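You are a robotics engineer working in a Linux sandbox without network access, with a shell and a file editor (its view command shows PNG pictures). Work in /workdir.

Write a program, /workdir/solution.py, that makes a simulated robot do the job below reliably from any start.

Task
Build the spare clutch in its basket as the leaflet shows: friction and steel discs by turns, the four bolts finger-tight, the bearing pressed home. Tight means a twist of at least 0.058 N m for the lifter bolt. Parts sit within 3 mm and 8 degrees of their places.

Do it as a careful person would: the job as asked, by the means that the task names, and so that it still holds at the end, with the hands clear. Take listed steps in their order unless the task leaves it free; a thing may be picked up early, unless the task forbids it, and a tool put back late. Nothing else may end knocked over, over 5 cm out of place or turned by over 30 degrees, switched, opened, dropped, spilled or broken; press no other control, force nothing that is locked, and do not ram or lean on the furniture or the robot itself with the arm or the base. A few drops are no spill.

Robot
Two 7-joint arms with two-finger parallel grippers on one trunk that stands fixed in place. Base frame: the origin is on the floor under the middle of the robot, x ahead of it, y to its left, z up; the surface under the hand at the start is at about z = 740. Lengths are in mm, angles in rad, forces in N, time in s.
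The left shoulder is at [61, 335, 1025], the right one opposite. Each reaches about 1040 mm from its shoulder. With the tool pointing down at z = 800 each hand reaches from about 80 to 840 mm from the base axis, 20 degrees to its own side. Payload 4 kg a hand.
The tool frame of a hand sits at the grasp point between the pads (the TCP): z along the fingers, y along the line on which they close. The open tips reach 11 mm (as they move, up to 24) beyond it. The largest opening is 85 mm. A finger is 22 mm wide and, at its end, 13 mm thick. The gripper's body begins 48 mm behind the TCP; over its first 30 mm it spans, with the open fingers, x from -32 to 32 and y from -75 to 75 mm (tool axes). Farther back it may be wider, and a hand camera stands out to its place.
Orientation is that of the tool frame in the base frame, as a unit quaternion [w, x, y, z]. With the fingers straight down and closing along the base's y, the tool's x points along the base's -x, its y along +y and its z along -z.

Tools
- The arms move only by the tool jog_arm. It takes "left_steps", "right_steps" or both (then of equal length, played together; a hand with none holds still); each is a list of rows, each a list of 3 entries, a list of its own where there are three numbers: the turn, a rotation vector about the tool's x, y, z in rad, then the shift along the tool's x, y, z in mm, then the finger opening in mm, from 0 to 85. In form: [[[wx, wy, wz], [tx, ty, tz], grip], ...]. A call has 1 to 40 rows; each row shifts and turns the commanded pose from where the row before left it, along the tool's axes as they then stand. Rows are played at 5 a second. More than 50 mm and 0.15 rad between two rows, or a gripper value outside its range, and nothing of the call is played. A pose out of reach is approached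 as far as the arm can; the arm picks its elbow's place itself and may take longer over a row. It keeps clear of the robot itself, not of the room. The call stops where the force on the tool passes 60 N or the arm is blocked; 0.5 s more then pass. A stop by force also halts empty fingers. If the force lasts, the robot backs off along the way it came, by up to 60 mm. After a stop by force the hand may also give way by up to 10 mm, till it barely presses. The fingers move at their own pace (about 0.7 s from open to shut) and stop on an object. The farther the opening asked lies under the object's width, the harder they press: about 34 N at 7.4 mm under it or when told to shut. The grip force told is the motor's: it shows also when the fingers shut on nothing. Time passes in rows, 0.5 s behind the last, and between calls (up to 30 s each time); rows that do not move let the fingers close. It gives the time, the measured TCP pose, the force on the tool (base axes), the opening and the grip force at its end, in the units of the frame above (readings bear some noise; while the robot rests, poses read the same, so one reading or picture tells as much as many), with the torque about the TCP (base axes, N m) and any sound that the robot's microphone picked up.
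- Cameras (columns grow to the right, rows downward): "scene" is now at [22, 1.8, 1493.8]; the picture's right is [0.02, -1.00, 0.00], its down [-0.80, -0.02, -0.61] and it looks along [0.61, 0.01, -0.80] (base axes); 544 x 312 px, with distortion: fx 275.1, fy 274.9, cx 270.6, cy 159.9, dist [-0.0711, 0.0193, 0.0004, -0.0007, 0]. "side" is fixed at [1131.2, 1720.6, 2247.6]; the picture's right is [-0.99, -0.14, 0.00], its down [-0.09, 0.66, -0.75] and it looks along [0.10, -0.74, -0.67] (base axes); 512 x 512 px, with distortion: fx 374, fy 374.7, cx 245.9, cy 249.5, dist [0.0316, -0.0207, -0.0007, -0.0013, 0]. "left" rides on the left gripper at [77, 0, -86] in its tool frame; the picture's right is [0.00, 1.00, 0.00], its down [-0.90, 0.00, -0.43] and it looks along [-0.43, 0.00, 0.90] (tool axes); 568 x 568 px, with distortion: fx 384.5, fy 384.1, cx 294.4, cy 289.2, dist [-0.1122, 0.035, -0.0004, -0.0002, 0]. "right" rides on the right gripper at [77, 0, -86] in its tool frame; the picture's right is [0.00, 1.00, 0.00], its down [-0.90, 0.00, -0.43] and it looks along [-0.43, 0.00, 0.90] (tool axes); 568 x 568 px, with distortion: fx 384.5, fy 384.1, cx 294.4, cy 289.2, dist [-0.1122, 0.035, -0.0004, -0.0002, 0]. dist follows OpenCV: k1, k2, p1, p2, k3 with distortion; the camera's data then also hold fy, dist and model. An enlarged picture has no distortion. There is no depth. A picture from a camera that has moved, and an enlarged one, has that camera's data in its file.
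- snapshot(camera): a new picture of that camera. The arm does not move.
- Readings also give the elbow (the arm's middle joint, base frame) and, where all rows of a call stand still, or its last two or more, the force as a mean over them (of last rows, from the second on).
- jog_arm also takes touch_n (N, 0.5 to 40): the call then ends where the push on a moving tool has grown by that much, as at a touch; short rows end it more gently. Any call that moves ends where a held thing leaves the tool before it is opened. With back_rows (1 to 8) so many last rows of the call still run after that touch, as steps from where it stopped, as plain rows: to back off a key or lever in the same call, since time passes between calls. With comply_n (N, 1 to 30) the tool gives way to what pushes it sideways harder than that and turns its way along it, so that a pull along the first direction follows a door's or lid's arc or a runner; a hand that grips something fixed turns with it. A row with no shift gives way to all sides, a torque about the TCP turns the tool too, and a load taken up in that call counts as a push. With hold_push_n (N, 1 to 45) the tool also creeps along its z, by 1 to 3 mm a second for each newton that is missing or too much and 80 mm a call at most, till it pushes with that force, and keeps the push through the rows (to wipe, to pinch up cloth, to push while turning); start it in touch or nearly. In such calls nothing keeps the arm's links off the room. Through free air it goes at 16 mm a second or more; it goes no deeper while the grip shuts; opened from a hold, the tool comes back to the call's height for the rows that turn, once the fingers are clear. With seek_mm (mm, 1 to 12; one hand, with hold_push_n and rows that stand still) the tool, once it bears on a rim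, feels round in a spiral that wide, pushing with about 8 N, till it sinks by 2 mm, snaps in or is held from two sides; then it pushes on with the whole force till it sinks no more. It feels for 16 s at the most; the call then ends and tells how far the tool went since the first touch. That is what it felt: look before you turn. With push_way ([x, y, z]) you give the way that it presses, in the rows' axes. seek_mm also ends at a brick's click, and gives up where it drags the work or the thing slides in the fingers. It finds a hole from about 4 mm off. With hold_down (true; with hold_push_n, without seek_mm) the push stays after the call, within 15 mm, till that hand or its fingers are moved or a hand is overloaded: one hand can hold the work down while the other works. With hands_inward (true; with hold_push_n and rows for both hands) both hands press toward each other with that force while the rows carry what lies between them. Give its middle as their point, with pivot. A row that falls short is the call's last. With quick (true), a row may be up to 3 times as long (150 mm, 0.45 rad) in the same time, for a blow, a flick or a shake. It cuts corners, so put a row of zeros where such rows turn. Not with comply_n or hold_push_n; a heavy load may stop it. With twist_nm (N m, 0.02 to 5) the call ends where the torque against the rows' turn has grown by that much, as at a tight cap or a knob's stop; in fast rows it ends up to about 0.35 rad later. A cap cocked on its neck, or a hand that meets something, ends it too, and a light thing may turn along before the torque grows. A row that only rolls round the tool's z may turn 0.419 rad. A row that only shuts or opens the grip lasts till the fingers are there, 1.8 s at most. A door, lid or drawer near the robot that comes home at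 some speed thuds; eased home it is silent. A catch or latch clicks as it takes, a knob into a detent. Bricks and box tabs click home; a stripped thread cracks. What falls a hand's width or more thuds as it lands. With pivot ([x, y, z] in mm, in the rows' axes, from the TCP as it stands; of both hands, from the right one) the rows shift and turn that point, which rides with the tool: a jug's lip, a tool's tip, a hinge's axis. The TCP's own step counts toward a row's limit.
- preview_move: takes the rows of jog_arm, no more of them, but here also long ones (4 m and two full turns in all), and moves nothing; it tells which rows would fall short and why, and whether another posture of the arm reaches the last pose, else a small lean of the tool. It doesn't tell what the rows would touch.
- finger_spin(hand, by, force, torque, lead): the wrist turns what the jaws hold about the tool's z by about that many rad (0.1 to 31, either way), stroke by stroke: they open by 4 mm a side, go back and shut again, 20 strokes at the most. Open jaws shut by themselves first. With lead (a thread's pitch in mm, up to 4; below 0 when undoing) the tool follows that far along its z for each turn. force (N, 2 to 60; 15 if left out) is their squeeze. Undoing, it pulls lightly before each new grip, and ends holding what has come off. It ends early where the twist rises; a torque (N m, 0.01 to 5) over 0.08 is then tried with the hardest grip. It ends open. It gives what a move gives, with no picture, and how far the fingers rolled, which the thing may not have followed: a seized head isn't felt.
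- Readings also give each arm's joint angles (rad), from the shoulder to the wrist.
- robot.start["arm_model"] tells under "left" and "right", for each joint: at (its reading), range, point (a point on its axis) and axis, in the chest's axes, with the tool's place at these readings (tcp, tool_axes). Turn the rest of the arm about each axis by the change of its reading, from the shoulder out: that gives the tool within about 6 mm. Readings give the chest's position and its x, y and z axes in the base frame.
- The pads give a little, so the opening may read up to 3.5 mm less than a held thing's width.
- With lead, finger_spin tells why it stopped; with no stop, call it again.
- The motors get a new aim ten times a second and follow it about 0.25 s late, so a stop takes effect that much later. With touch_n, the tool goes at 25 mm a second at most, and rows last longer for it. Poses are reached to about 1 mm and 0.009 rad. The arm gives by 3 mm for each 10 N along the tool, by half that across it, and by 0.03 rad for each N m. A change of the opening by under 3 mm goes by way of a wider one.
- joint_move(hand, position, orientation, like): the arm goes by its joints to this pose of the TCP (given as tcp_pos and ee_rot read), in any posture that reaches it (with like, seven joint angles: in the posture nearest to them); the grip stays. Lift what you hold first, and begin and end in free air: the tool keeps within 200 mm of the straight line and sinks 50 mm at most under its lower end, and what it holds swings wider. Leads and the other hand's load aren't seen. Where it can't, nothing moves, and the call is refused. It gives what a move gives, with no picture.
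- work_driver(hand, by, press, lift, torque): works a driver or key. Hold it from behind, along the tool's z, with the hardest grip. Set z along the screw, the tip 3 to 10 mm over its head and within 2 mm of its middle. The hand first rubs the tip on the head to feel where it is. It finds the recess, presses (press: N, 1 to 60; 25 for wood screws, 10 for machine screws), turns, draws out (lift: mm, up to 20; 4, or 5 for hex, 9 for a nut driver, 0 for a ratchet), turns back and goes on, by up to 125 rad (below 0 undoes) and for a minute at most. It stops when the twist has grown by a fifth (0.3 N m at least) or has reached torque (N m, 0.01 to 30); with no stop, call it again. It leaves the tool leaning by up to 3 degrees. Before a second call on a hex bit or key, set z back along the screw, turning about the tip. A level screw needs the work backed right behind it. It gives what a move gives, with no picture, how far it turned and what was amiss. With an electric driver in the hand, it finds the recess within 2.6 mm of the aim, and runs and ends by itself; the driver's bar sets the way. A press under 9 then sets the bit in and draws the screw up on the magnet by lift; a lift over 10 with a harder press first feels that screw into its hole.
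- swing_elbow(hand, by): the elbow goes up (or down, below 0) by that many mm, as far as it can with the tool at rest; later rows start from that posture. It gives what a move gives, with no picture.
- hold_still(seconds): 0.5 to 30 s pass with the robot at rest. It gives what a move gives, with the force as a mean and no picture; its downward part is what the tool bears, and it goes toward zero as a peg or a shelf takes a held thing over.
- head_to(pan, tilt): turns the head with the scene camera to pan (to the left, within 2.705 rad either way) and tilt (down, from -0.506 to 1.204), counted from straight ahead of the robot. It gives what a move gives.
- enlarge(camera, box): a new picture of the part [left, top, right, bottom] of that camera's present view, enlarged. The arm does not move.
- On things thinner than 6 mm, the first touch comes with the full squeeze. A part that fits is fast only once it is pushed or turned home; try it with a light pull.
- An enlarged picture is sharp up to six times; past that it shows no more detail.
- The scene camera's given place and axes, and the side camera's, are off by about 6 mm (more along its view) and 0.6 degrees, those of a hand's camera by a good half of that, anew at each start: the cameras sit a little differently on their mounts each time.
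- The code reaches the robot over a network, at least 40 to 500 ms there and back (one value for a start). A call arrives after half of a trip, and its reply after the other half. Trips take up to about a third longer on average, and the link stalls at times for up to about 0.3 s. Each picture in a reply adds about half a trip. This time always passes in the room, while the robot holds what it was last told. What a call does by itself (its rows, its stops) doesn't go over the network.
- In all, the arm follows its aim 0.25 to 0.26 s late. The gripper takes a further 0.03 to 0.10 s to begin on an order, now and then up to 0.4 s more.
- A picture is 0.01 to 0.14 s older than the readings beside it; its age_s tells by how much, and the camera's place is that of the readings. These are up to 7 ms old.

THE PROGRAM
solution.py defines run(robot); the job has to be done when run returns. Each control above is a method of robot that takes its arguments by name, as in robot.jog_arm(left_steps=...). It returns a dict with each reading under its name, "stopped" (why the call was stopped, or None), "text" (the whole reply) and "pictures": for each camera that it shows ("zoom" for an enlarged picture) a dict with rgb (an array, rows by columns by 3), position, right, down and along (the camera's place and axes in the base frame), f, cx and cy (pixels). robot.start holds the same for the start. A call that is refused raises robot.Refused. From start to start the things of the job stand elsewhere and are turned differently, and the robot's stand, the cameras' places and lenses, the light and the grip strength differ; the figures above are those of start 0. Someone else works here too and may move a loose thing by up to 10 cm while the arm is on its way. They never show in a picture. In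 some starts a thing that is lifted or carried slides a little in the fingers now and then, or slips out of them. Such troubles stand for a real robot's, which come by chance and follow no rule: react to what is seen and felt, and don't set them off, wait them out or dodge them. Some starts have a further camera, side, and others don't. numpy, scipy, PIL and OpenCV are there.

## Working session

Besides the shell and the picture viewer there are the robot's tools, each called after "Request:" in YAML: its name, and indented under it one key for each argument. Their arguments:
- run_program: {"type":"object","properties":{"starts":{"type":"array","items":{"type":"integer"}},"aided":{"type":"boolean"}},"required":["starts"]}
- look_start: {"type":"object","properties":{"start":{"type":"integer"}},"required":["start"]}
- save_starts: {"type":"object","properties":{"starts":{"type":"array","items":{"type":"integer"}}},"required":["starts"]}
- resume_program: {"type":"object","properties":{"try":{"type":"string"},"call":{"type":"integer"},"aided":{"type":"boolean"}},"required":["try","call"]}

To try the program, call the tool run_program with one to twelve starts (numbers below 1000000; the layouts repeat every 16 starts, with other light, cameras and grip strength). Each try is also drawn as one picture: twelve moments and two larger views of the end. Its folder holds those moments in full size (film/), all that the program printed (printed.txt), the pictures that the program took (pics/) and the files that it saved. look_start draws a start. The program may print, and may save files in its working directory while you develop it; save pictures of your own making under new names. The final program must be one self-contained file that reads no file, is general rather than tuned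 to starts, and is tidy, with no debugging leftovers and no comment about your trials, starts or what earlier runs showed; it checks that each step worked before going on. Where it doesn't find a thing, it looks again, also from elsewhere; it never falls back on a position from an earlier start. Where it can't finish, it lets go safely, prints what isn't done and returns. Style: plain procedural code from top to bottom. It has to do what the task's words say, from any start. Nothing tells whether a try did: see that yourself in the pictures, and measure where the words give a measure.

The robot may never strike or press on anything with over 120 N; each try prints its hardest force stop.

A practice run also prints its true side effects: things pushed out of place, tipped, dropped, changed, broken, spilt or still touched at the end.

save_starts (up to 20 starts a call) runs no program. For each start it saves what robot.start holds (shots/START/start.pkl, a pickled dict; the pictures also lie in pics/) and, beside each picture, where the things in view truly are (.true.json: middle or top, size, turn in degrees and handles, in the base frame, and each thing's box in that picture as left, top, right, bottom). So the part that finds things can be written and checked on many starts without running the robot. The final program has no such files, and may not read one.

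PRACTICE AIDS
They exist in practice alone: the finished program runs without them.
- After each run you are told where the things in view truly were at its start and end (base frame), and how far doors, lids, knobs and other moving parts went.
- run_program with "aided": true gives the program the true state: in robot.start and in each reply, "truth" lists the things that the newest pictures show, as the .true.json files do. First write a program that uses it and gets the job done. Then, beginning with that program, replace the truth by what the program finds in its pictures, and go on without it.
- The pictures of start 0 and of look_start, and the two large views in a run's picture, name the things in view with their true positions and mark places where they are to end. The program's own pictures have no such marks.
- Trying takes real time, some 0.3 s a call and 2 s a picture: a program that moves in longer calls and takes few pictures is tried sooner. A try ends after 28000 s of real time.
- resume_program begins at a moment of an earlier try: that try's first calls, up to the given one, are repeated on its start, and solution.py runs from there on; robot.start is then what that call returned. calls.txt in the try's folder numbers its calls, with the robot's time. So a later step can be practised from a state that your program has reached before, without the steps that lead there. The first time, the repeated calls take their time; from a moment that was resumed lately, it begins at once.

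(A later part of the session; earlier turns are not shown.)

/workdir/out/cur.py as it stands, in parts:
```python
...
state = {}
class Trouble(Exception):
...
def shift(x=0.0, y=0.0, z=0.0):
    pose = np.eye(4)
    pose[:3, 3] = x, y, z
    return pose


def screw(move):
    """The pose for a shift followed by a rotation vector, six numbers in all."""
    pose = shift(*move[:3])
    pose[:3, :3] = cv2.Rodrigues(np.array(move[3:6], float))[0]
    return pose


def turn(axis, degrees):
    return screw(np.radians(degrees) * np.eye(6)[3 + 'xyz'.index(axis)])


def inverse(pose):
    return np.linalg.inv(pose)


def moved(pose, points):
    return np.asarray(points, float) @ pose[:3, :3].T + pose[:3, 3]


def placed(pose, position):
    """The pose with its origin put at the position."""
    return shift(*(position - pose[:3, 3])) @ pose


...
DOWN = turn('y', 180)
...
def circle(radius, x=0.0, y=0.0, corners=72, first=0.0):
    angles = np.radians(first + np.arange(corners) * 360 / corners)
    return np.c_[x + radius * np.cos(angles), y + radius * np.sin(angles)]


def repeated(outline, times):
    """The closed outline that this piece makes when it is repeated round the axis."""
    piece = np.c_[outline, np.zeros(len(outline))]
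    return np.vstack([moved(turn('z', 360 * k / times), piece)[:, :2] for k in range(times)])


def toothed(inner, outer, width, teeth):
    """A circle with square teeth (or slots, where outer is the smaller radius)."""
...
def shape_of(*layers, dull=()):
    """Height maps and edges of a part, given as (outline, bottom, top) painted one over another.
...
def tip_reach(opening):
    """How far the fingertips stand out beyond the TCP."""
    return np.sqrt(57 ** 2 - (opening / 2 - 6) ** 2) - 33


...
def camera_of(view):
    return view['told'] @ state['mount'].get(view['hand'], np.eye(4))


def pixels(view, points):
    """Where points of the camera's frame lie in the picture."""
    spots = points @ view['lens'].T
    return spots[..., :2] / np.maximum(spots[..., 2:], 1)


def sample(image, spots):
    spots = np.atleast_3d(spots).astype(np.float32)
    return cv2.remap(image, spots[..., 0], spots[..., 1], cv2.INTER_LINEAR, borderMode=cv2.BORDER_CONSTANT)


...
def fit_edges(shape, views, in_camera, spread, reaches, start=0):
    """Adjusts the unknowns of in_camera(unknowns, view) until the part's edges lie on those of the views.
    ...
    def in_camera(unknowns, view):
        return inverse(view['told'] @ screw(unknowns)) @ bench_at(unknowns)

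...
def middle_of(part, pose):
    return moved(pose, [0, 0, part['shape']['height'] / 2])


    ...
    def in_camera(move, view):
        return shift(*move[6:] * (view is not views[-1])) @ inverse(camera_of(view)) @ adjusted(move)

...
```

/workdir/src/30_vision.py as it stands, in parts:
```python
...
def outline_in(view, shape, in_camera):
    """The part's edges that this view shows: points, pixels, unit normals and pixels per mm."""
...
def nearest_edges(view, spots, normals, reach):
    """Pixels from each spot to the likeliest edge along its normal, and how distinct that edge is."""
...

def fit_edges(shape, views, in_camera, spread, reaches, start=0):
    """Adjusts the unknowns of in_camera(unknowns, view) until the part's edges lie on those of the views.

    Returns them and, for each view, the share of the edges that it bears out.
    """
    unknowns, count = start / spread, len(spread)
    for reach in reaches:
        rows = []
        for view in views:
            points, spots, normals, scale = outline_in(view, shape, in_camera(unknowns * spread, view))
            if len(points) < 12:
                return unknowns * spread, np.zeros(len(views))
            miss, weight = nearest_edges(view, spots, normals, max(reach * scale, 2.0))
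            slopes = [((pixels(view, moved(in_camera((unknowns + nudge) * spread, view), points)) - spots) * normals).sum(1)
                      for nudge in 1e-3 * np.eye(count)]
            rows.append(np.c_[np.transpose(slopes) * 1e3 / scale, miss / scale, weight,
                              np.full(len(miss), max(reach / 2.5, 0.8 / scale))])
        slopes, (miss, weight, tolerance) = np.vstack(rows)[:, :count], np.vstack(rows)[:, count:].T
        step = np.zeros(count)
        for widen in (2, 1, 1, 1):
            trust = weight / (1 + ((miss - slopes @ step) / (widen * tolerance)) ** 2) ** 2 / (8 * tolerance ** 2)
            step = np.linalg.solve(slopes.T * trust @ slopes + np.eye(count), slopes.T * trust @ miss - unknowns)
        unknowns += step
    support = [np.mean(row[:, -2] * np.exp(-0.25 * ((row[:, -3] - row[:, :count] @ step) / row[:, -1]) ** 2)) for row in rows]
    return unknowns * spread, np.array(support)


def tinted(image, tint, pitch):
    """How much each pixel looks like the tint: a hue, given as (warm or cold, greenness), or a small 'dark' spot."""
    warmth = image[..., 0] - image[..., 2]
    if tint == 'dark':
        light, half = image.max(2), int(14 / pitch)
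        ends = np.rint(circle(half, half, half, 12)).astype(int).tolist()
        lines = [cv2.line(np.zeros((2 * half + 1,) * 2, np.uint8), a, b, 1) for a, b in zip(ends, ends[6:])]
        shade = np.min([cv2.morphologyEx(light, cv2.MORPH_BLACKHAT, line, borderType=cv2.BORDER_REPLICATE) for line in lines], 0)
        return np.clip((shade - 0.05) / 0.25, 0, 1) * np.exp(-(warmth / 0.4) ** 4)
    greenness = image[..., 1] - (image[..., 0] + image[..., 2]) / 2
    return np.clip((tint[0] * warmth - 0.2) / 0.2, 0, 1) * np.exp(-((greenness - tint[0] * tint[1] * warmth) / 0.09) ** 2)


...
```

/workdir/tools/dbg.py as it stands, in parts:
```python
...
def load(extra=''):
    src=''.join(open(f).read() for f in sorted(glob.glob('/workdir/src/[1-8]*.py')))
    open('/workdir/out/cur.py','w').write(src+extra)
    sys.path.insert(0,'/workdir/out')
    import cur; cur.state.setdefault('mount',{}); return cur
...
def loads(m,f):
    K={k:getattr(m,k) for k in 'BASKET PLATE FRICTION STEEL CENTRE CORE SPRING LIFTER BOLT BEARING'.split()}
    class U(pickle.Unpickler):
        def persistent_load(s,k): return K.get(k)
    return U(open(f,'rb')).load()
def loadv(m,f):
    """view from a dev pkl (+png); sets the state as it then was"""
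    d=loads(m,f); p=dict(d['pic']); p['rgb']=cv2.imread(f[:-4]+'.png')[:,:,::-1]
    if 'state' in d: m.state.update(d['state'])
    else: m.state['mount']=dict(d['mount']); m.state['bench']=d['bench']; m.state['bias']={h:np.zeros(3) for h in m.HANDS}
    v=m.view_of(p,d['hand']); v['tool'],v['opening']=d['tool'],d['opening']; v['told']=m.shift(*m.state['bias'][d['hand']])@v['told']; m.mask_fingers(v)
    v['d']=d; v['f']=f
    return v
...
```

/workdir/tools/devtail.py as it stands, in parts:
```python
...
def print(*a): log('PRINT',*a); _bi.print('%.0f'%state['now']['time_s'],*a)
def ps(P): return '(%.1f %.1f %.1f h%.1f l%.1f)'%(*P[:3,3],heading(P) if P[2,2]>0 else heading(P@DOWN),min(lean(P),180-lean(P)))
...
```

View /workdir/out/a.png

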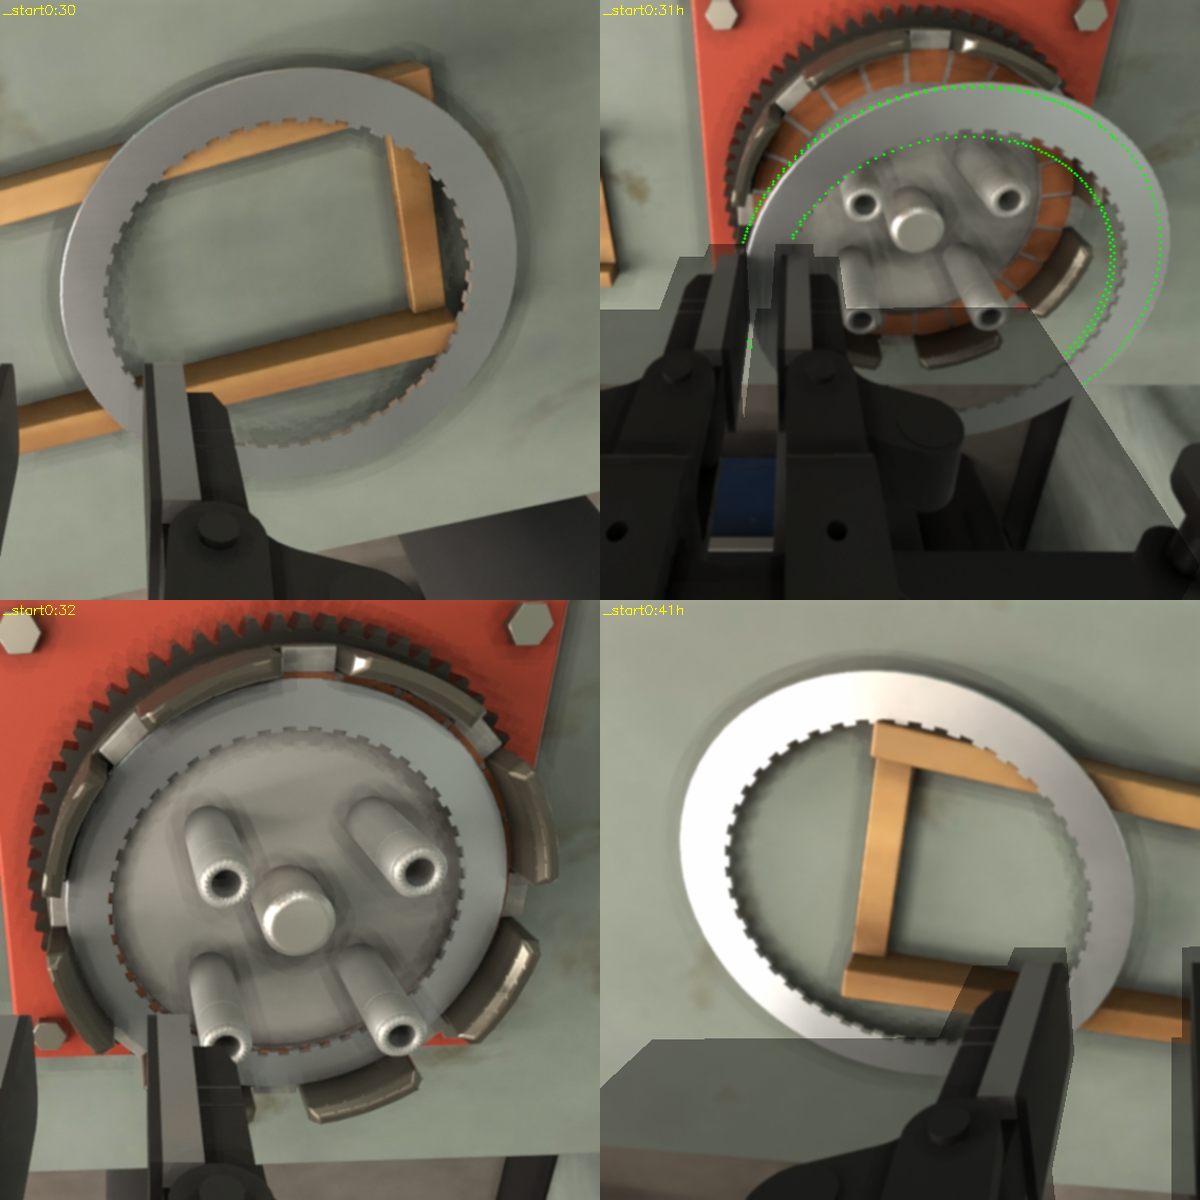

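```bash
cd /workdir; cat > out/t1.py <<'EOF'
import sys,glob; sys.path.insert(0,'/workdir/tools'); import dbg, numpy as np, cv2
m=dbg.load()
outer=m.shape_of((m.circle(52.9),0,1.6),(m.circle(42),0,0),dull=(1,))
rows=[]
for run in ('015_start0','015_start3','015_start10'):
    for f in sorted(glob.glob('runs/%s/v*.pkl'%run)):
        d=dbg.loads(m,f); H=d['state']['held'].get(d['hand'])
        if H and H['part'] in (m.STEEL,) if False else (H and H['part'] is m.STEEL):
            v=dbg.loadv(m,f); H=m.state['held'][v['hand']]
            pads=m.shift(z=m.tip_reach(v['opening'])-2)
            ih=lambda mv: pads@m.screw(mv)@m.inverse(pads)@H['in hand']
            for sp in ((1,2,0.5,0.005,0.005,0.03),(1,2,0.5,0.03,0.03,0.03)):
                mv,s=m.fit_edges(outer,[v],lambda mv,v:m.inverse(m.camera_of(v))@v['tool']@ih(mv),np.array(sp),np.geomspace(3,0.35,7))
                P=v['tool']@ih(mv); t=min((t for t in d['truth'] if 'steel' in t['name']),key=lambda t:np.linalg.norm(t['centre']-P[:3,3]))
                print(f[-16:],'w',v['opening'],'centre in tool',ih(mv)[:3,3],np.degrees(mv[3:]),s,dbg.ps(m,P),t['centre'],t['foot_top_z'],t['tilt'])
            # unwarp
            a=np.radians(np.arange(0,360,0.25)); r=np.arange(38,57,0.1)
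            pts=np.dstack([np.outer(r,np.cos(a)),np.outer(r,np.sin(a)),np.full((len(r),len(a)),1.6)])
            uv=m.pixels(v,m.moved(m.inverse(m.camera_of(v))@P,pts)); im=np.clip(m.sample(v['image'],uv)-25,0,255).astype(np.uint8)[:,:,::-1].copy()
            for k in (42,43,44,53): im[int((k-38)*10),::8]=(0,255,0)
            rows.append(im)
cv2.imwrite('out/a.png',np.vstack(rows))
EOF
OMP_NUM_THREADS=1 python out/t1.py
```

```text
_start0/v031.pkl w 9.4 centre in tool [ 0.51 48.44 21.95] [-0.16 -0.09 -0.83] [0.78] (535.9 17.8 830.7 h60.9 l0.1) [536.0, 18.0, 831.0] [830.0, 832.0] 0
_start0/v031.pkl w 9.4 centre in tool [ 0.49 48.46 22.03] [-0.29 -0.26 -0.81] [0.78] (535.9 17.7 830.6 h60.9 l0.3) [536.0, 18.0, 831.0] [830.0, 832.0] 0
_start0/v042.pkl w 11.2 centre in tool [  0.04 -46.86  22.35] [ 0.14 -0.08  0.38] [0.75] (535.5 19.3 830.6 h119.6 l0.1) [536.0, 20.0, 832.0] [831.0, 833.0] 0
_start0/v042.pkl w 11.2 centre in tool [  0.17 -46.44  22.19] [0.53 0.2  0.48] [0.76] (535.7 18.9 830.7 h119.5 l0.4) [536.0, 20.0, 832.0] [831.0, 833.0] 0
_start3/v034.pkl w 10.2 centre in tool [  0.12 -46.85  22.96] [-0.07 -0.03  0.29] [0.78] (484.7 21.2 829.2 h-15.1 l0.3) [485.0, 20.0, 831.0] [830.0, 832.0] 0
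_start3/v034.pkl w 10.2 centre in tool [  0.13 -46.9   22.95] [-0.16 -0.28  0.28] [0.78] (484.7 21.2 829.3 h-15.1 l0.5) [485.0, 20.0, 831.0] [830.0, 832.0] 0
_start3/v044.pkl w 11.7 centre in tool [  0.77 -48.45  23.39] [-0.01 -0.01  0.4 ] [0.51] (486.0 22.7 829.7 h29.8 l0.2) [485.0, 21.0, 830.0] [826.0, 833.0] 2
_start3/v044.pkl w 11.7 centre in tool [  0.68 -48.37  25.14] [-2.02 -0.3   0.32] [0.79] (485.9 22.7 828.0 h29.9 l2.0) [485.0, 21.0, 830.0] [826.0, 833.0] 2
start10/v029.pkl w 11.0 centre in tool [-0.34 48.28 22.58] [-0.03  0.04 -0.12] [0.79] (334.3 67.3 834.0 h0.4 l0.2) [335.0, 68.0, 835.0] [834.0, 836.0] 0
start10/v029.pkl w 11.0 centre in tool [-0.12 47.96 22.6 ] [ 0.04  0.88 -0.34] [0.84] (334.5 67.6 833.9 h0.6 l1.0) [335.0, 68.0, 835.0] [834.0, 836.0] 0
start10/v037.pkl w 11.1 centre in tool [-0.82 47.62 23.23] [0.13 0.09 0.07] [0.8] (334.1 68.0 834.0 h-60.0 l0.1) [335.0, 69.0, 836.0] [835.0, 837.0] 0
start10/v037.pkl w 11.1 centre in tool [-0.67 47.49 23.15] [0.23 0.46 0.17] [0.83] (334.3 68.2 834.0 h-60.1 l0.3) [335.0, 69.0, 836.0] [835.0, 837.0] 0
```

View /workdir/out/a.png

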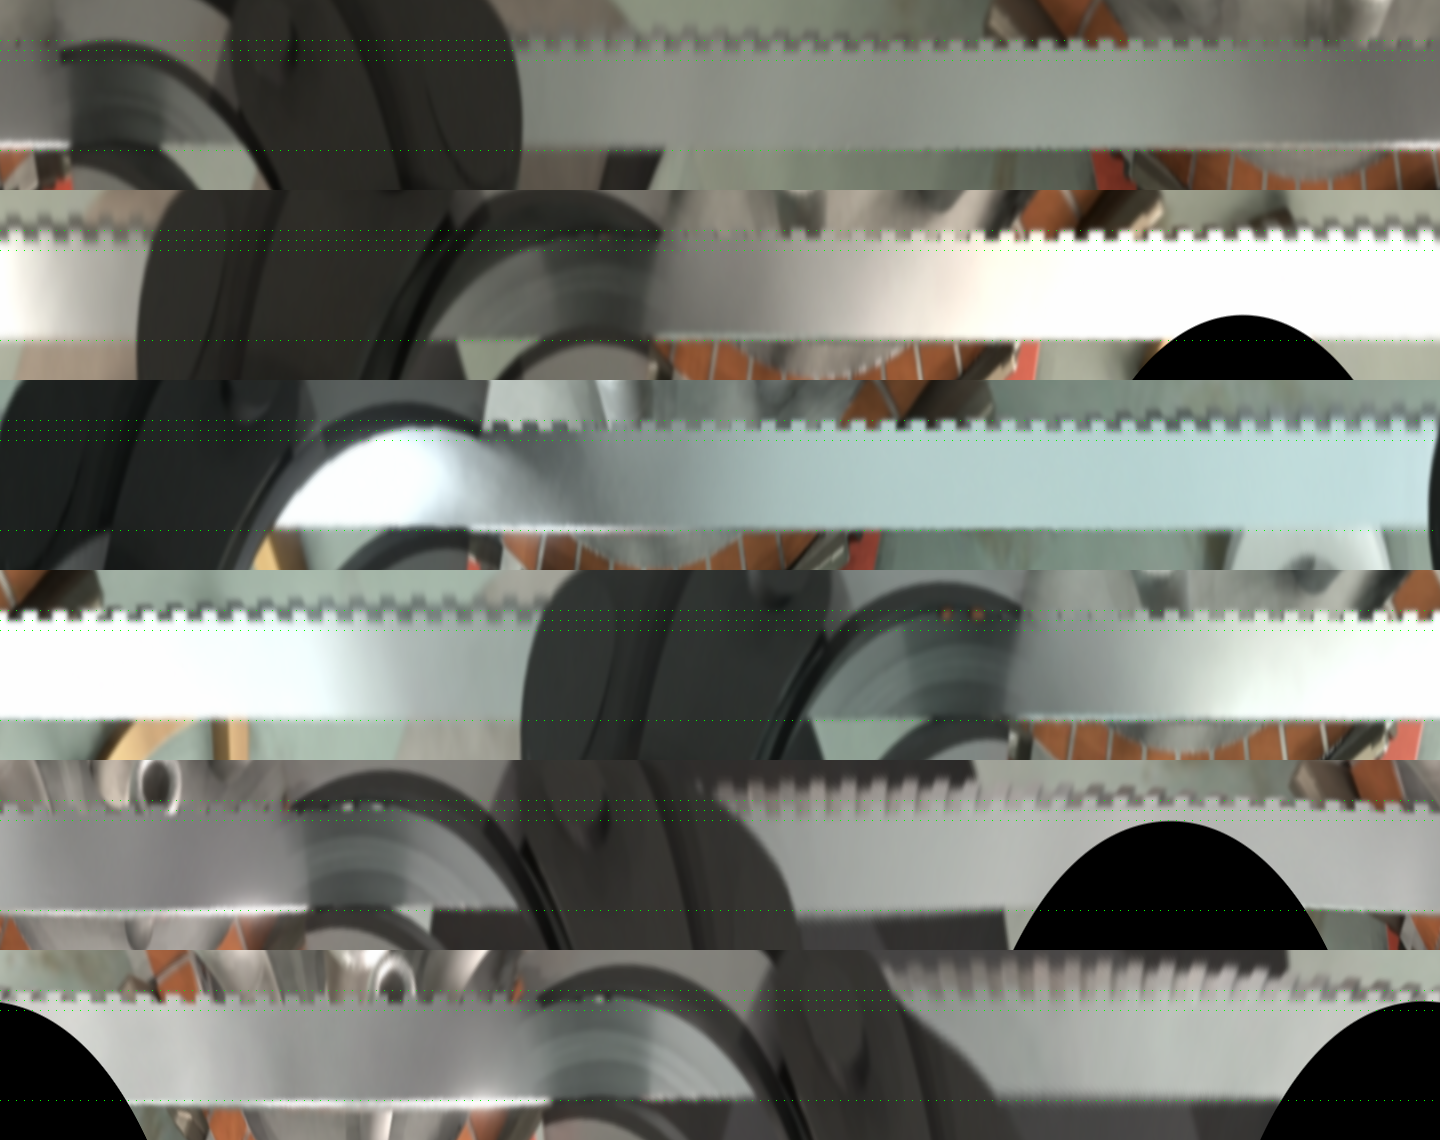

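```bash
cd /workdir; cp -r src out/src_015; cat > src/25_parts.py <<'EOF'

# ---------------------------------------------------------------- the parts

def ring(radii, levels, corners=36):
    return np.vstack([np.c_[circle(radius, corners=corners), np.full(corners, level)]
                      for radius in radii for level in levels])


def resting(middle, period, step, *ways):
    """Poses of a part at rest, for ways given as (height of its middle, lean, degrees between headings)."""
    return [shift(z=height) @ turn('z', toward) @ turn('y', slope) @ turn('z', yaw) @ shift(z=-middle)
            for height, slope, between in ways for toward in range(0, 360, between) for yaw in range(0, period, step)]


def tip_reach(opening):
    """How far the fingertips stand out beyond the TCP."""
    return np.sqrt(57 ** 2 - (opening / 2 - 6) ** 2) - 33


def grips(widths, tips, tilts, slides=(0,), rises=(0,), yaws=(0,), climb=0, cost=0):
    """Ways to hold a part, with the openings (holding, taking, letting go) in widths.

    The fingertips' middle is at one of the poses in tips, turned by a yaw about the part's axis or raised a
    little; the hand is tilted about the line on which it closes, which makes the tips climb, and slid along the pads.
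    """
    width, opening, release = widths
    return [dict(width=width, opening=opening, release=release,
                 cost=cost + 0.25 * abs(tilt) + 0.8 * abs(slide) + 0.3 * abs(yaw) + 2 * rise ** 2,
                 tool=turn('z', yaw) @ tip @ shift(z=rise + climb * np.tan(np.radians(abs(tilt))))
                 @ DOWN @ turn('y', tilt) @ shift(slide, 0, -tip_reach(width)))
            for tip in tips for tilt in either_way(*tilts) for slide in either_way(*slides)
            for yaw in either_way(*yaws) for rise in rises]


def either_way(*amounts):
    return sorted({*amounts, *(-amount for amount in amounts)}, key=abs)


def at_posts(radius, bottom, top):
    return [(circle(radius, x, y, 24), bottom, top) for x, y in POSTS]


POSTS = circle(27, corners=4, first=45)
TILTS, SLIDES = (0, 12, 24, 36, 48), (0, 3.5, 7)
RED, ORANGE, SEAL, GOLD, BLUE = (1, -0.27), (1, -0.02), (1, -0.17), (1, 0.34), (-1, 0.0)
LEAFLET = shift(243) @ turn('y', 29)
FOOT = np.array([[70, -75], [70, 75], [-70, 75], [-70, -75]])
LOBE = np.vstack([[[21, 0]], circle(9.45, *POSTS[0], corners=24, first=-22.5)[:10]])
CENTRE_LAYERS = (circle(52), 11, 13.7), (circle(39.1), 0, 4), (circle(13.2), 0, 24), (circle(8.6), 0, 0)
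ON_RACK = (13, 0, 360), (1, 0, 360), (8, 9, 45)

# What is known of each part:
#   shape, tint, paint   its edges, its colour and the points that show the colour
#   glimpse, lies        the score that is worth a closer look, and the poses in which it may lie
#   tubes                (x, y, inner, outer, bottom, top) that fill it, as an obstacle
#   period, grips        the degrees after which it looks the same, and the ways to hold it
#   entry, drop          the height over the bench at which it enters, and how far over its seat it may be let go
#   play, lean           how far beside its seat and how slanted it may end
BASKET = dict(
    shape=shape_of((FOOT, 0, 6), (circle(66), 0, 30), (circle(60), 0, 60), (circle(52), 0, 38),
                   (circle(8.25), 0, 57.5), (circle(6.7), 0, 59.5),
                   *[(circle(5.7, x, y, 6, 30), 0, 10.7) for x in (-59, 59) for y in (-64, 64)], dull=(1, 2, 3)),
    tint=RED, paint=np.array([[x, y, 6] for x in range(-66, 67, 6) for y in range(-72, 73, 6) if np.hypot(x, y) > 72]),
    tubes=[(0, 0, 0, 67, 0, 38), (0, 0, 54, 59, 0, 60), (0, 0, 0, 8.3, 0, 60)])
PLATE = dict(
    name='four-post plate',
    shape=shape_of((circle(52), 0, 5), (circle(8.6), 0, 0), *at_posts(5.5, 0, 40), *at_posts(3, 0, 25)),
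    tint=None, paint=ring([48], [5]), glimpse=0.3, lies=resting(20, 90, 6, (20, 0, 360)),
    tubes=[(0, 0, 0, 52, 0, 5)] + [(x, y, 0, 5.5, 0, 40) for x, y in POSTS],
    period=90, grips=grips((65, 78, 72), [shift(z=22) @ turn('z', 45)], TILTS[:4]),
    entry=60, drop=0, play=2.4, lean=2.5)
FRICTION = dict(
    name='friction disc', shape=shape_of((toothed(53, 58, 11, 8), 0, 3), (circle(43.1), 0, 0)),
    tint=ORANGE, paint=ring([46, 50], [3]), glimpse=0.8, lies=resting(1.5, 45, 9, *ON_RACK),
    tubes=[(0, 0, 43, 58, 0, 3)], period=45,
    grips=grips((15, 24, 21), [shift(0, y, -4) for y in (-50, 50)], (0, 8, 16, 24), rises=(0, 2, 4.2),
                yaws=(0, 4, 8, 12), climb=-4),
    entry=60, drop=26, play=2.4, lean=2.5)
STEEL = dict(
    name='steel disc', shape=shape_of((circle(53), 0, 1.6), (circle(42.5), 0, 0)),
    tint=None, paint=ring([48], [1.6]), glimpse=0.3, lies=resting(0.8, 15, 15, *ON_RACK),
    tubes=[(0, 0, 42.5, 53, 0, 1.6)], period=15,
    grips=grips((10.7, 21, 17), [shift(0, y, -3) for y in (-47.5, 47.5)], (0, 6, 12, 18), rises=(0, 1.6, 3.2),
                yaws=(0, 5), climb=-4),
    entry=60, drop=22, play=2.4, lean=2.5)
CENTRE = dict(
    name='clutch centre', shape=shape_of(*CENTRE_LAYERS, *at_posts(6.25, 0, 0)),
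    tint=None, paint=ring([46], [14]), glimpse=0.3, lies=resting(12, 90, 6, (12, 0, 360)),
    tubes=[(0, 0, 0, 52, 0, 4), (0, 0, 39, 52, 0, 14), (0, 0, 0, 13.2, 0, 24)],
    period=90, grips=grips((26.5, 42, 34), [shift(z=10)], TILTS[:4], SLIDES, climb=5),
    entry=78, drop=3, play=2.4, lean=2.5)
CORE = dict(shape=shape_of(*CENTRE_LAYERS, *at_posts(5.5, 0, 34), *at_posts(3, 0, 19)), tubes=[])
SPRING = dict(
    name='spring', shape=shape_of((circle(8.85, corners=36), 0, 32), (circle(6.4, corners=36), 0, 0)),
    tint=BLUE, paint=ring([7.5], [4, 12, 20, 28], 12), glimpse=0.8,
    lies=resting(16, 15, 15, (16, 0, 360), (9, 90, 15)), tubes=[(0, 0, 0, 9, 0, 32)],
    period=15, grips=grips((17.5, 32, 24), [shift(z=22)], TILTS, SLIDES, (0, 2.5)),
    entry=78, drop=14, play=2.4, lean=7)
LIFTER = dict(
    name='lifter plate',
    shape=shape_of((repeated(LOBE, 4), 5, 9), (circle(14.9), 0, 3), (circle(10), 0, 0), *at_posts(3.45, 0, 0)),
    tint=GOLD, paint=np.vstack([ring([18], [9], 16), ring([33], [9], 8)[1::2]]), glimpse=0.8,
    lies=resting(4.5, 90, 6, (4.5, 0, 360)),
    tubes=[(0, 0, 0, 18, 0, 9)] + [(k * x, k * y, 0, r, 5, 9) for x, y in POSTS for k, r in ((1, 9.5), (0.6, 13))],
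    period=90, grips=grips((51.3, 66, 60), [shift(z=2.5)], (0, 6, 12))
    + grips((72, 84, 80), [shift(z=3.5) @ turn('z', 45)], TILTS, SLIDES, climb=3, cost=6),
    entry=80, drop=1, play=1.4, lean=3.5)
BOLT = dict(
    name='bolt', shape=shape_of((circle(6.4, corners=36), 11.6, 13.1), (circle(5.65, corners=6), 11.6, 21.3),
                                (circle(2.95, corners=24), 0, 21.3)),
    tint='dark', paint=ring([3.5], [13, 16, 19], 8), glimpse=0.6,
    lies=resting(13, 60, 15, (13, 0, 360), (19, 0, 360)) + resting(13, 60, 30, (12, 25, 45), (6.4, 97, 15)),
    tubes=[(0, 0, 0, 6.4, 0, 13.1), (0, 0, 0, 5.7, 0, 21.3)],
    period=60, grips=grips((10, 24, 18), [shift(z=13.8)], TILTS, SLIDES, (0, 2.5), climb=3.5),
    entry=84, drop=2, play=2.4, lean=12)
BEARING = dict(
    name='bearing', shape=shape_of((circle(13.8), 0, 8), (circle(11.5), 0, 7.7), (circle(8.2), 0, 8), (circle(6), 0, 0)),
    tint=SEAL, paint=ring([9.8], [8], 24), glimpse=0.8, lies=resting(4, 15, 15, (4, 0, 360)),
    tubes=[(0, 0, 0, 14, 0, 8)], period=15, grips=grips((27, 42, 34), [shift(z=2.5)], TILTS, SLIDES, climb=3),
    entry=84, drop=2, play=2.4, lean=25)
PARTS = CENTRE, PLATE, FRICTION, STEEL, LIFTER, SPRING, BEARING, BOLT
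EOF
python - <<'EOF'
import re
p='/workdir/src/30_vision.py'; s=open(p).read()
old=s[s.index('def fit_edges'):s.index('def tinted')]
new='''def fit_edges(shape, views, in_camera, spread, reaches, start=0):
    """Adjusts the unknowns of in_camera(unknowns, view) until the part's edges lie on those of the views.

    Returns them and, for each view, the share of the edges that it bears out.  Blur makes a part look a
    little larger or smaller than it is, so its apparent size is one more unknown.
    """
    def pose_in(view, unknowns):
        pose = in_camera(unknowns[:-1] * spread, view)
        return placed(pose, pose[:3, 3] * (1 + unknowns[-1] * 0.15 / shape['radius']))

    unknowns, count = np.r_[start / spread, 0], len(spread) + 1
    for reach in reaches:
        rows = []
        for view in views:
            points, spots, normals, scale = outline_in(view, shape, pose_in(view, unknowns))
            if len(points) < 12:
                return unknowns[:-1] * spread, np.zeros(len(views))
            miss, weight = nearest_edges(view, spots, normals, max(reach * scale, 2.0))
            slopes = [((pixels(view, moved(pose_in(view, unknowns + nudge), points)) - spots) * normals).sum(1)
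                      for nudge in 1e-3 * np.eye(count)]
            rows.append(np.c_[np.transpose(slopes) * 1e3 / scale, miss / scale, weight,
                              np.full(len(miss), max(reach / 2.5, 0.8 / scale))])
        slopes, (miss, weight, tolerance) = np.vstack(rows)[:, :count], np.vstack(rows)[:, count:].T
        step = np.zeros(count)
        for widen in (2, 1, 1, 1):
            trust = weight / (1 + ((miss - slopes @ step) / (widen * tolerance)) ** 2) ** 2 / (8 * tolerance ** 2)
            step = np.linalg.solve(slopes.T * trust @ slopes + np.eye(count), slopes.T * trust @ miss - unknowns)
        unknowns += step
    support = [row[:, -2] * np.exp(-0.25 * ((row[:, -3] - row[:, :count] @ step) / row[:, -1]) ** 2) for row in rows]
    return unknowns[:-1] * spread, np.array([share.mean() for share in support])


'''
open(p,'w').write(s.replace(old,new))
EOF
cat > out/t2.py <<'EOF'
import sys,glob; sys.path.insert(0,'/workdir/tools'); import dbg, numpy as np, cv2
m=dbg.load()
TN=dict(PLATE='four-post',FRICTION='friction',STEEL='steel',CENTRE='centre',SPRING='spring',LIFTER='lifter plate',BOLT='bolt',BEARING='bearing')
for run in ('015_start0','015_start3','015_start10'):
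    last=None
    for f in sorted(glob.glob('runs/%s/v*.pkl'%run)):
        d=dbg.loads(m,f); H=d['state']['held'].get(d['hand'])
        if not H: last=None; continue
        if last: continue
        last=1
        v=dbg.loadv(m,f); H=m.state['held'][v['hand']]; k=[k for k in TN if getattr(m,k) is H['part']][0]
        pads=m.shift(z=m.tip_reach(v['opening'])-3)
        ih=lambda mv: pads@m.screw(mv)@m.inverse(pads)@H['in hand']
        out=''
        for sp in ((0.8,0.7,1.5,0.02,0.03,0.03),(4,0.8,4,0.05,0.2,0.1)):
            mv,s=m.fit_edges(H['part']['shape'],[v],lambda mv,v:m.inverse(m.camera_of(v))@v['tool']@ih(mv),np.array(sp),np.geomspace(2.5,0.35,7))
            P=v['tool']@ih(mv); c=m.middle_of(H['part'],P); T=[t for t in d['truth'] if TN[k] in t['name']]
            t=min(T,key=lambda t:np.linalg.norm(t['centre']-c)) if T else None
            out+=' | %s %.2f e%s'%(np.r_[mv[:3],np.degrees(mv[3:])].round(1),s[0],(c-t['centre']).round(1) if t else '')
        print(f[-11:-4],k[:4],out,t and t['tilt'])
EOF
OMP_NUM_THREADS=1 python out/t2.py
```

```text
t0/v019 PLAT  | [ 0.4  0.  -0.4 -0.  -0.3 -0.2] 0.71 e[-0.2 -1.  -0.3] | [ 0.4  0.  -0.4  0.  -0.3 -0.2] 0.71 e[-0.2 -1.  -0.3] 0
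t0/v023 FRIC  | [ 0.2  0.4  0.4  0.3 -0.1 -1.3] 0.69 e[-0.1 -0.5 -0.1] | [ 0.4  0.5  0.4  0.4 -0.  -1.5] 0.69 e[-0.1 -0.6 -0.1] 0
t0/v027 FRIC  | [-0.2 -0.1 -0.8  0.1  0.  -0.1] 0.71 e[-0.1 -0.9  0.1] | [-0.2 -0.1 -0.9  0.1  0.  -0. ] 0.71 e[-0.  -0.9  0.1] 0
t0/v031 STEE  | [ 0.3  1.5 -0.4 -0.1 -0.1 -0.9] 0.52 e[-0.1 -0.1  0.6] | [ 0.5  1.2 -3.2  1.4  0.  -0.8] 0.54 e[-0.   0.2  2.3] 0
t0/v035 FRIC  | [ 0.1  0.9 -0.7 -0.   0.5  0.2] 0.72 e[-0.   0.4  0.5] | [ 0.2  0.8 -1.3  0.3  0.3  0.2] 0.71 e[0.  0.4 0.8] 0
t0/v042 STEE  | [ 0.1  0.1 -0.1  0.2 -0.1  0.3] 0.52 e[-0.5 -0.8 -0.7] | [ 0.5  0.2 -0.1  0.4  0.1 -0. ] 0.53 e[-0.5 -1.  -0.6] 0
t0/v056 FRIC  | [ 0.1  0.   0.  -0.5  0.3  1.2] 0.69 e[-0.6 -0.8 -0.2] | [ 0.1  0.   0.1 -0.5  0.4  1.2] 0.70 e[-0.6 -0.8 -0.2] 0
t0/v062 CENT  | [ 0.2  0.2 -0.2  0.2  0.8 -0.2] 0.67 e[-0.1 -0.6 -0.8] | [ 0.2  0.2 -0.3  0.3  0.8 -0.2] 0.67 e[-0.1 -0.5 -0.7] 1
t0/v070 SPRI  | [-0.6  0.1 -1.2 -0.4 -0.1 -0.1] 0.61 e[-0.2 -0.4 -0.6] | [-3.2 -0.1  3.  -0.6  1.6 -0.2] 0.66 e[ 2.2 -0.6 -4.7] 1
t0/v074 SPRI  | [ 0.  -0.2  0.7  1.1 -1.6  0. ] 0.77 e[ 0.2 -0.5 -0.3] | [-0.5 -0.2  1.7  1.2 -1.7  0.1] 0.76 e[ 0.7 -0.7 -1.2] 1
t0/v078 SPRI  | [-0.5  0.3 -0.5  0.3 -1.5  0. ] 0.72 e[ 0.7 -0.4 -1. ] | [-1.1  0.3  0.5  0.3 -1.6  0.2] 0.72 e[ 1.2 -0.7 -2. ] 1
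t0/v082 SPRI  | [ 0.   0.5 -0.1 -0.3 -0.2  0.1] 0.67 e[ 0.5 -0.4 -1.1] | [ 0.1  0.5 -0.2 -0.3 -0.2  0.8] 0.67 e[ 0.4 -0.4 -0.9] 0
t0/v086 LIFT  | [ 1.  -0.2  0.1 -0.1 -0.2  0. ] 0.80 e[ 0.2 -1.1 -0.7] | [ 1.2 -0.2 -0.2 -0.1 -0.2  0. ] 0.80 e[-0.  -1.1 -0.4] 0
t0/v090 BOLT  | [-0.1 -0.2  0.1 -0.6 -0.7  0.2] 0.76 e[-0.1 -1.2  0.1] | [-0.6 -0.2  0.8 -0.8 -0.8  0.9] 0.75 e[ 0.3 -1.4 -0.7] 1
t0/v094 BOLT  | [-0.2 -0.6  0.3 -0.1 -0.2  0. ] 0.69 e[-0.1 -0.6 -0.5] | [-1.2 -0.7  2.  -0.2 -0.1  0.3] 0.70 e[ 0.8 -1.1 -2.2] 1
t0/v099 BOLT  | [-0.3 -0.1 -0.   0.6 -0.1  0.2] 0.73 e[ 0.1 -0.6 -0.2] | [-1.4 -0.1  1.7  0.9 -0.2  1. ] 0.77 e[ 1.  -1.2 -2. ] 1
t0/v105 BOLT  | [ 0.1 -0.1  0.4 -0.6 -1.5 -0. ] 0.67 e[ 0.  -0.3 -0.2] | [-1.3 -0.4  2.3 -1.9 -0.5  0.7] 0.76 e[ 1.  -1.1 -2.1] 2
t0/v117 BEAR  | [-0.2 -0.1  0.3  0.2  0.3 -0.4] 0.87 e | [-0.4 -0.1  0.7  0.   0.3 -0.6] 0.87 e None
t3/v019 PLAT  | [-0.3  0.  -0.4 -0.2  0.   0.1] 0.70 e[-0.4  0.3 -1.4] | [-0.3 -0.  -0.4 -0.2  0.1  0.1] 0.70 e[-0.4  0.3 -1.4] 0
t3/v030 FRIC  | [ 0.4  0.3 -0.3 -0.2  0.2  0.1] 0.77 e[-0.   1.3 -0.6] | [ 0.5  0.2 -0.6 -0.1  0.2  0.2] 0.77 e[ 0.   1.4 -0.4] 0
t3/v034 STEE  | [ 0.  -0.2  0.3 -0.1 -0.1  0.1] 0.58 e[-0.2  1.1 -1.1] | [ 0.5 -0.2  0.8  0.1 -0.3 -0.3] 0.58 e[-0.2  1.1 -1.4] 0
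t3/v039 FRIC  | [ 0.2  0.1  0.1  0.1 -0.6  0.3] 0.18 e[-1.4 -0.8  3.3] | [ 1.4 -0.   0.3 -0.  -1.6 -1.5] 0.23 e[-1.9 -0.7  3.2] 3
t3/v044 STEE  | [ 0.1 -1.4  0.7 -1.6  0.2  0.2] 0.60 e[ 0.8  1.4 -1.3] | [ 0.4 -0.9 -1.4 -2.5  0.2  0.2] 0.57 e[ 1.1  0.9 -0. ] 2
t3/v066 FRIC  | [ 0.7 -0.3  0.4 -0.7 -0.1 -0.6] 0.76 e[-0.1  0.5 -1.1] | [ 0.9 -0.3  0.3 -0.8 -0.2 -0.6] 0.77 e[-0.1  0.6 -1. ] 1
10/v019 PLAT  | [ 0.  -0.4  0.   0.1 -0.1 -0.1] 0.71 e[-0.9 -0.4 -1.2] | [ 0.  -0.4  0.1  0.1 -0.1 -0.1] 0.71 e[-0.9 -0.4 -1.2] 0
10/v023 FRIC  | [-0.2 -0.8 -0.3 -0.2 -0.  -0.1] 0.73 e[-0.7 -0.5 -0.7] | [-0.2 -0.9 -0.3 -0.2 -0.1 -0.1] 0.73 e[-0.7 -0.5 -0.7] 0
10/v029 STEE  | [ 0.1  1.1 -0.1 -0.1  1.1 -0.4] 0.62 e[-0.5 -0.4 -0.2] | [ 0.1  1.1 -0.1 -0.1  1.1 -0.3] 0.63 e[-0.5 -0.4 -0.2] 0
10/v033 FRIC  | [ 0.8 -0.1  0.3  0.4  0.1  0.6] 0.72 e[-0.5 -1.3 -1.6] | [ 1.4 -0.1  0.2  0.2 -0.  -0.1] 0.74 e[-0.5 -1.3 -1.5] 0
10/v037 STEE  | [-0.   0.5 -0.4 -0.   1.3 -0.2] 0.62 e[-0.2 -0.7 -0.7] | [ 0.2  0.5 -0.8  0.1  1.8 -0.4] 0.61 e[ 0.2 -0.6 -0.5] 0
10/v054 FRIC  | [ 0.8  0.3  0.3  0.2 -0.   1.3] 0.68 e[-1.  -1.7 -1.5] | [ 2.   0.3  0.1  0.1 -0.1 -0. ] 0.71 e[-1.1 -1.8 -1.3] 0
10/v059 CENT  | [ 0.3 -0.3 -0.1  0.1  0.  -0.1] 0.64 e[-0.6 -0.3 -1.5] | [ 0.3 -0.3 -0.1  0.1  0.  -0.1] 0.64 e[-0.6 -0.3 -1.5] 0
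10/v063 SPRI  | [-0.4 -0.1 -0.1 -0.1 -0.   0. ] 0.59 e[-0.1 -0.3 -0.3] | [-1.  -0.2  0.9 -0.1  0.1  0.5] 0.60 e[ 0.4 -0.4 -1.4] 0
10/v067 SPRI  | [-0.2 -0.6  0.   0.3 -0.8  0.1] 0.73 e[ 0.1 -0.8 -2.7] | [-0.5 -0.6  0.6  0.2 -0.8  0.4] 0.73 e[ 0.3 -1.  -3.3] 0
10/v071 SPRI  | [-0.4 -0.4 -0.1  0.3 -1.8  0. ] 0.71 e[-0.3 -1.1 -1.8] | [-0.9 -0.4  0.8  0.4 -1.9  0.2] 0.71 e[ 0.2 -1.2 -2.7] 0
10/v075 SPRI  | [-0.3 -0.4 -0.1  0.5 -1.4  0.2] 0.74 e[-0.2 -0.6 -1.9] | [-0.1 -0.4 -0.   0.5 -2.3  1.1] 0.72 e[-0.3 -0.5 -1.9] 0
```

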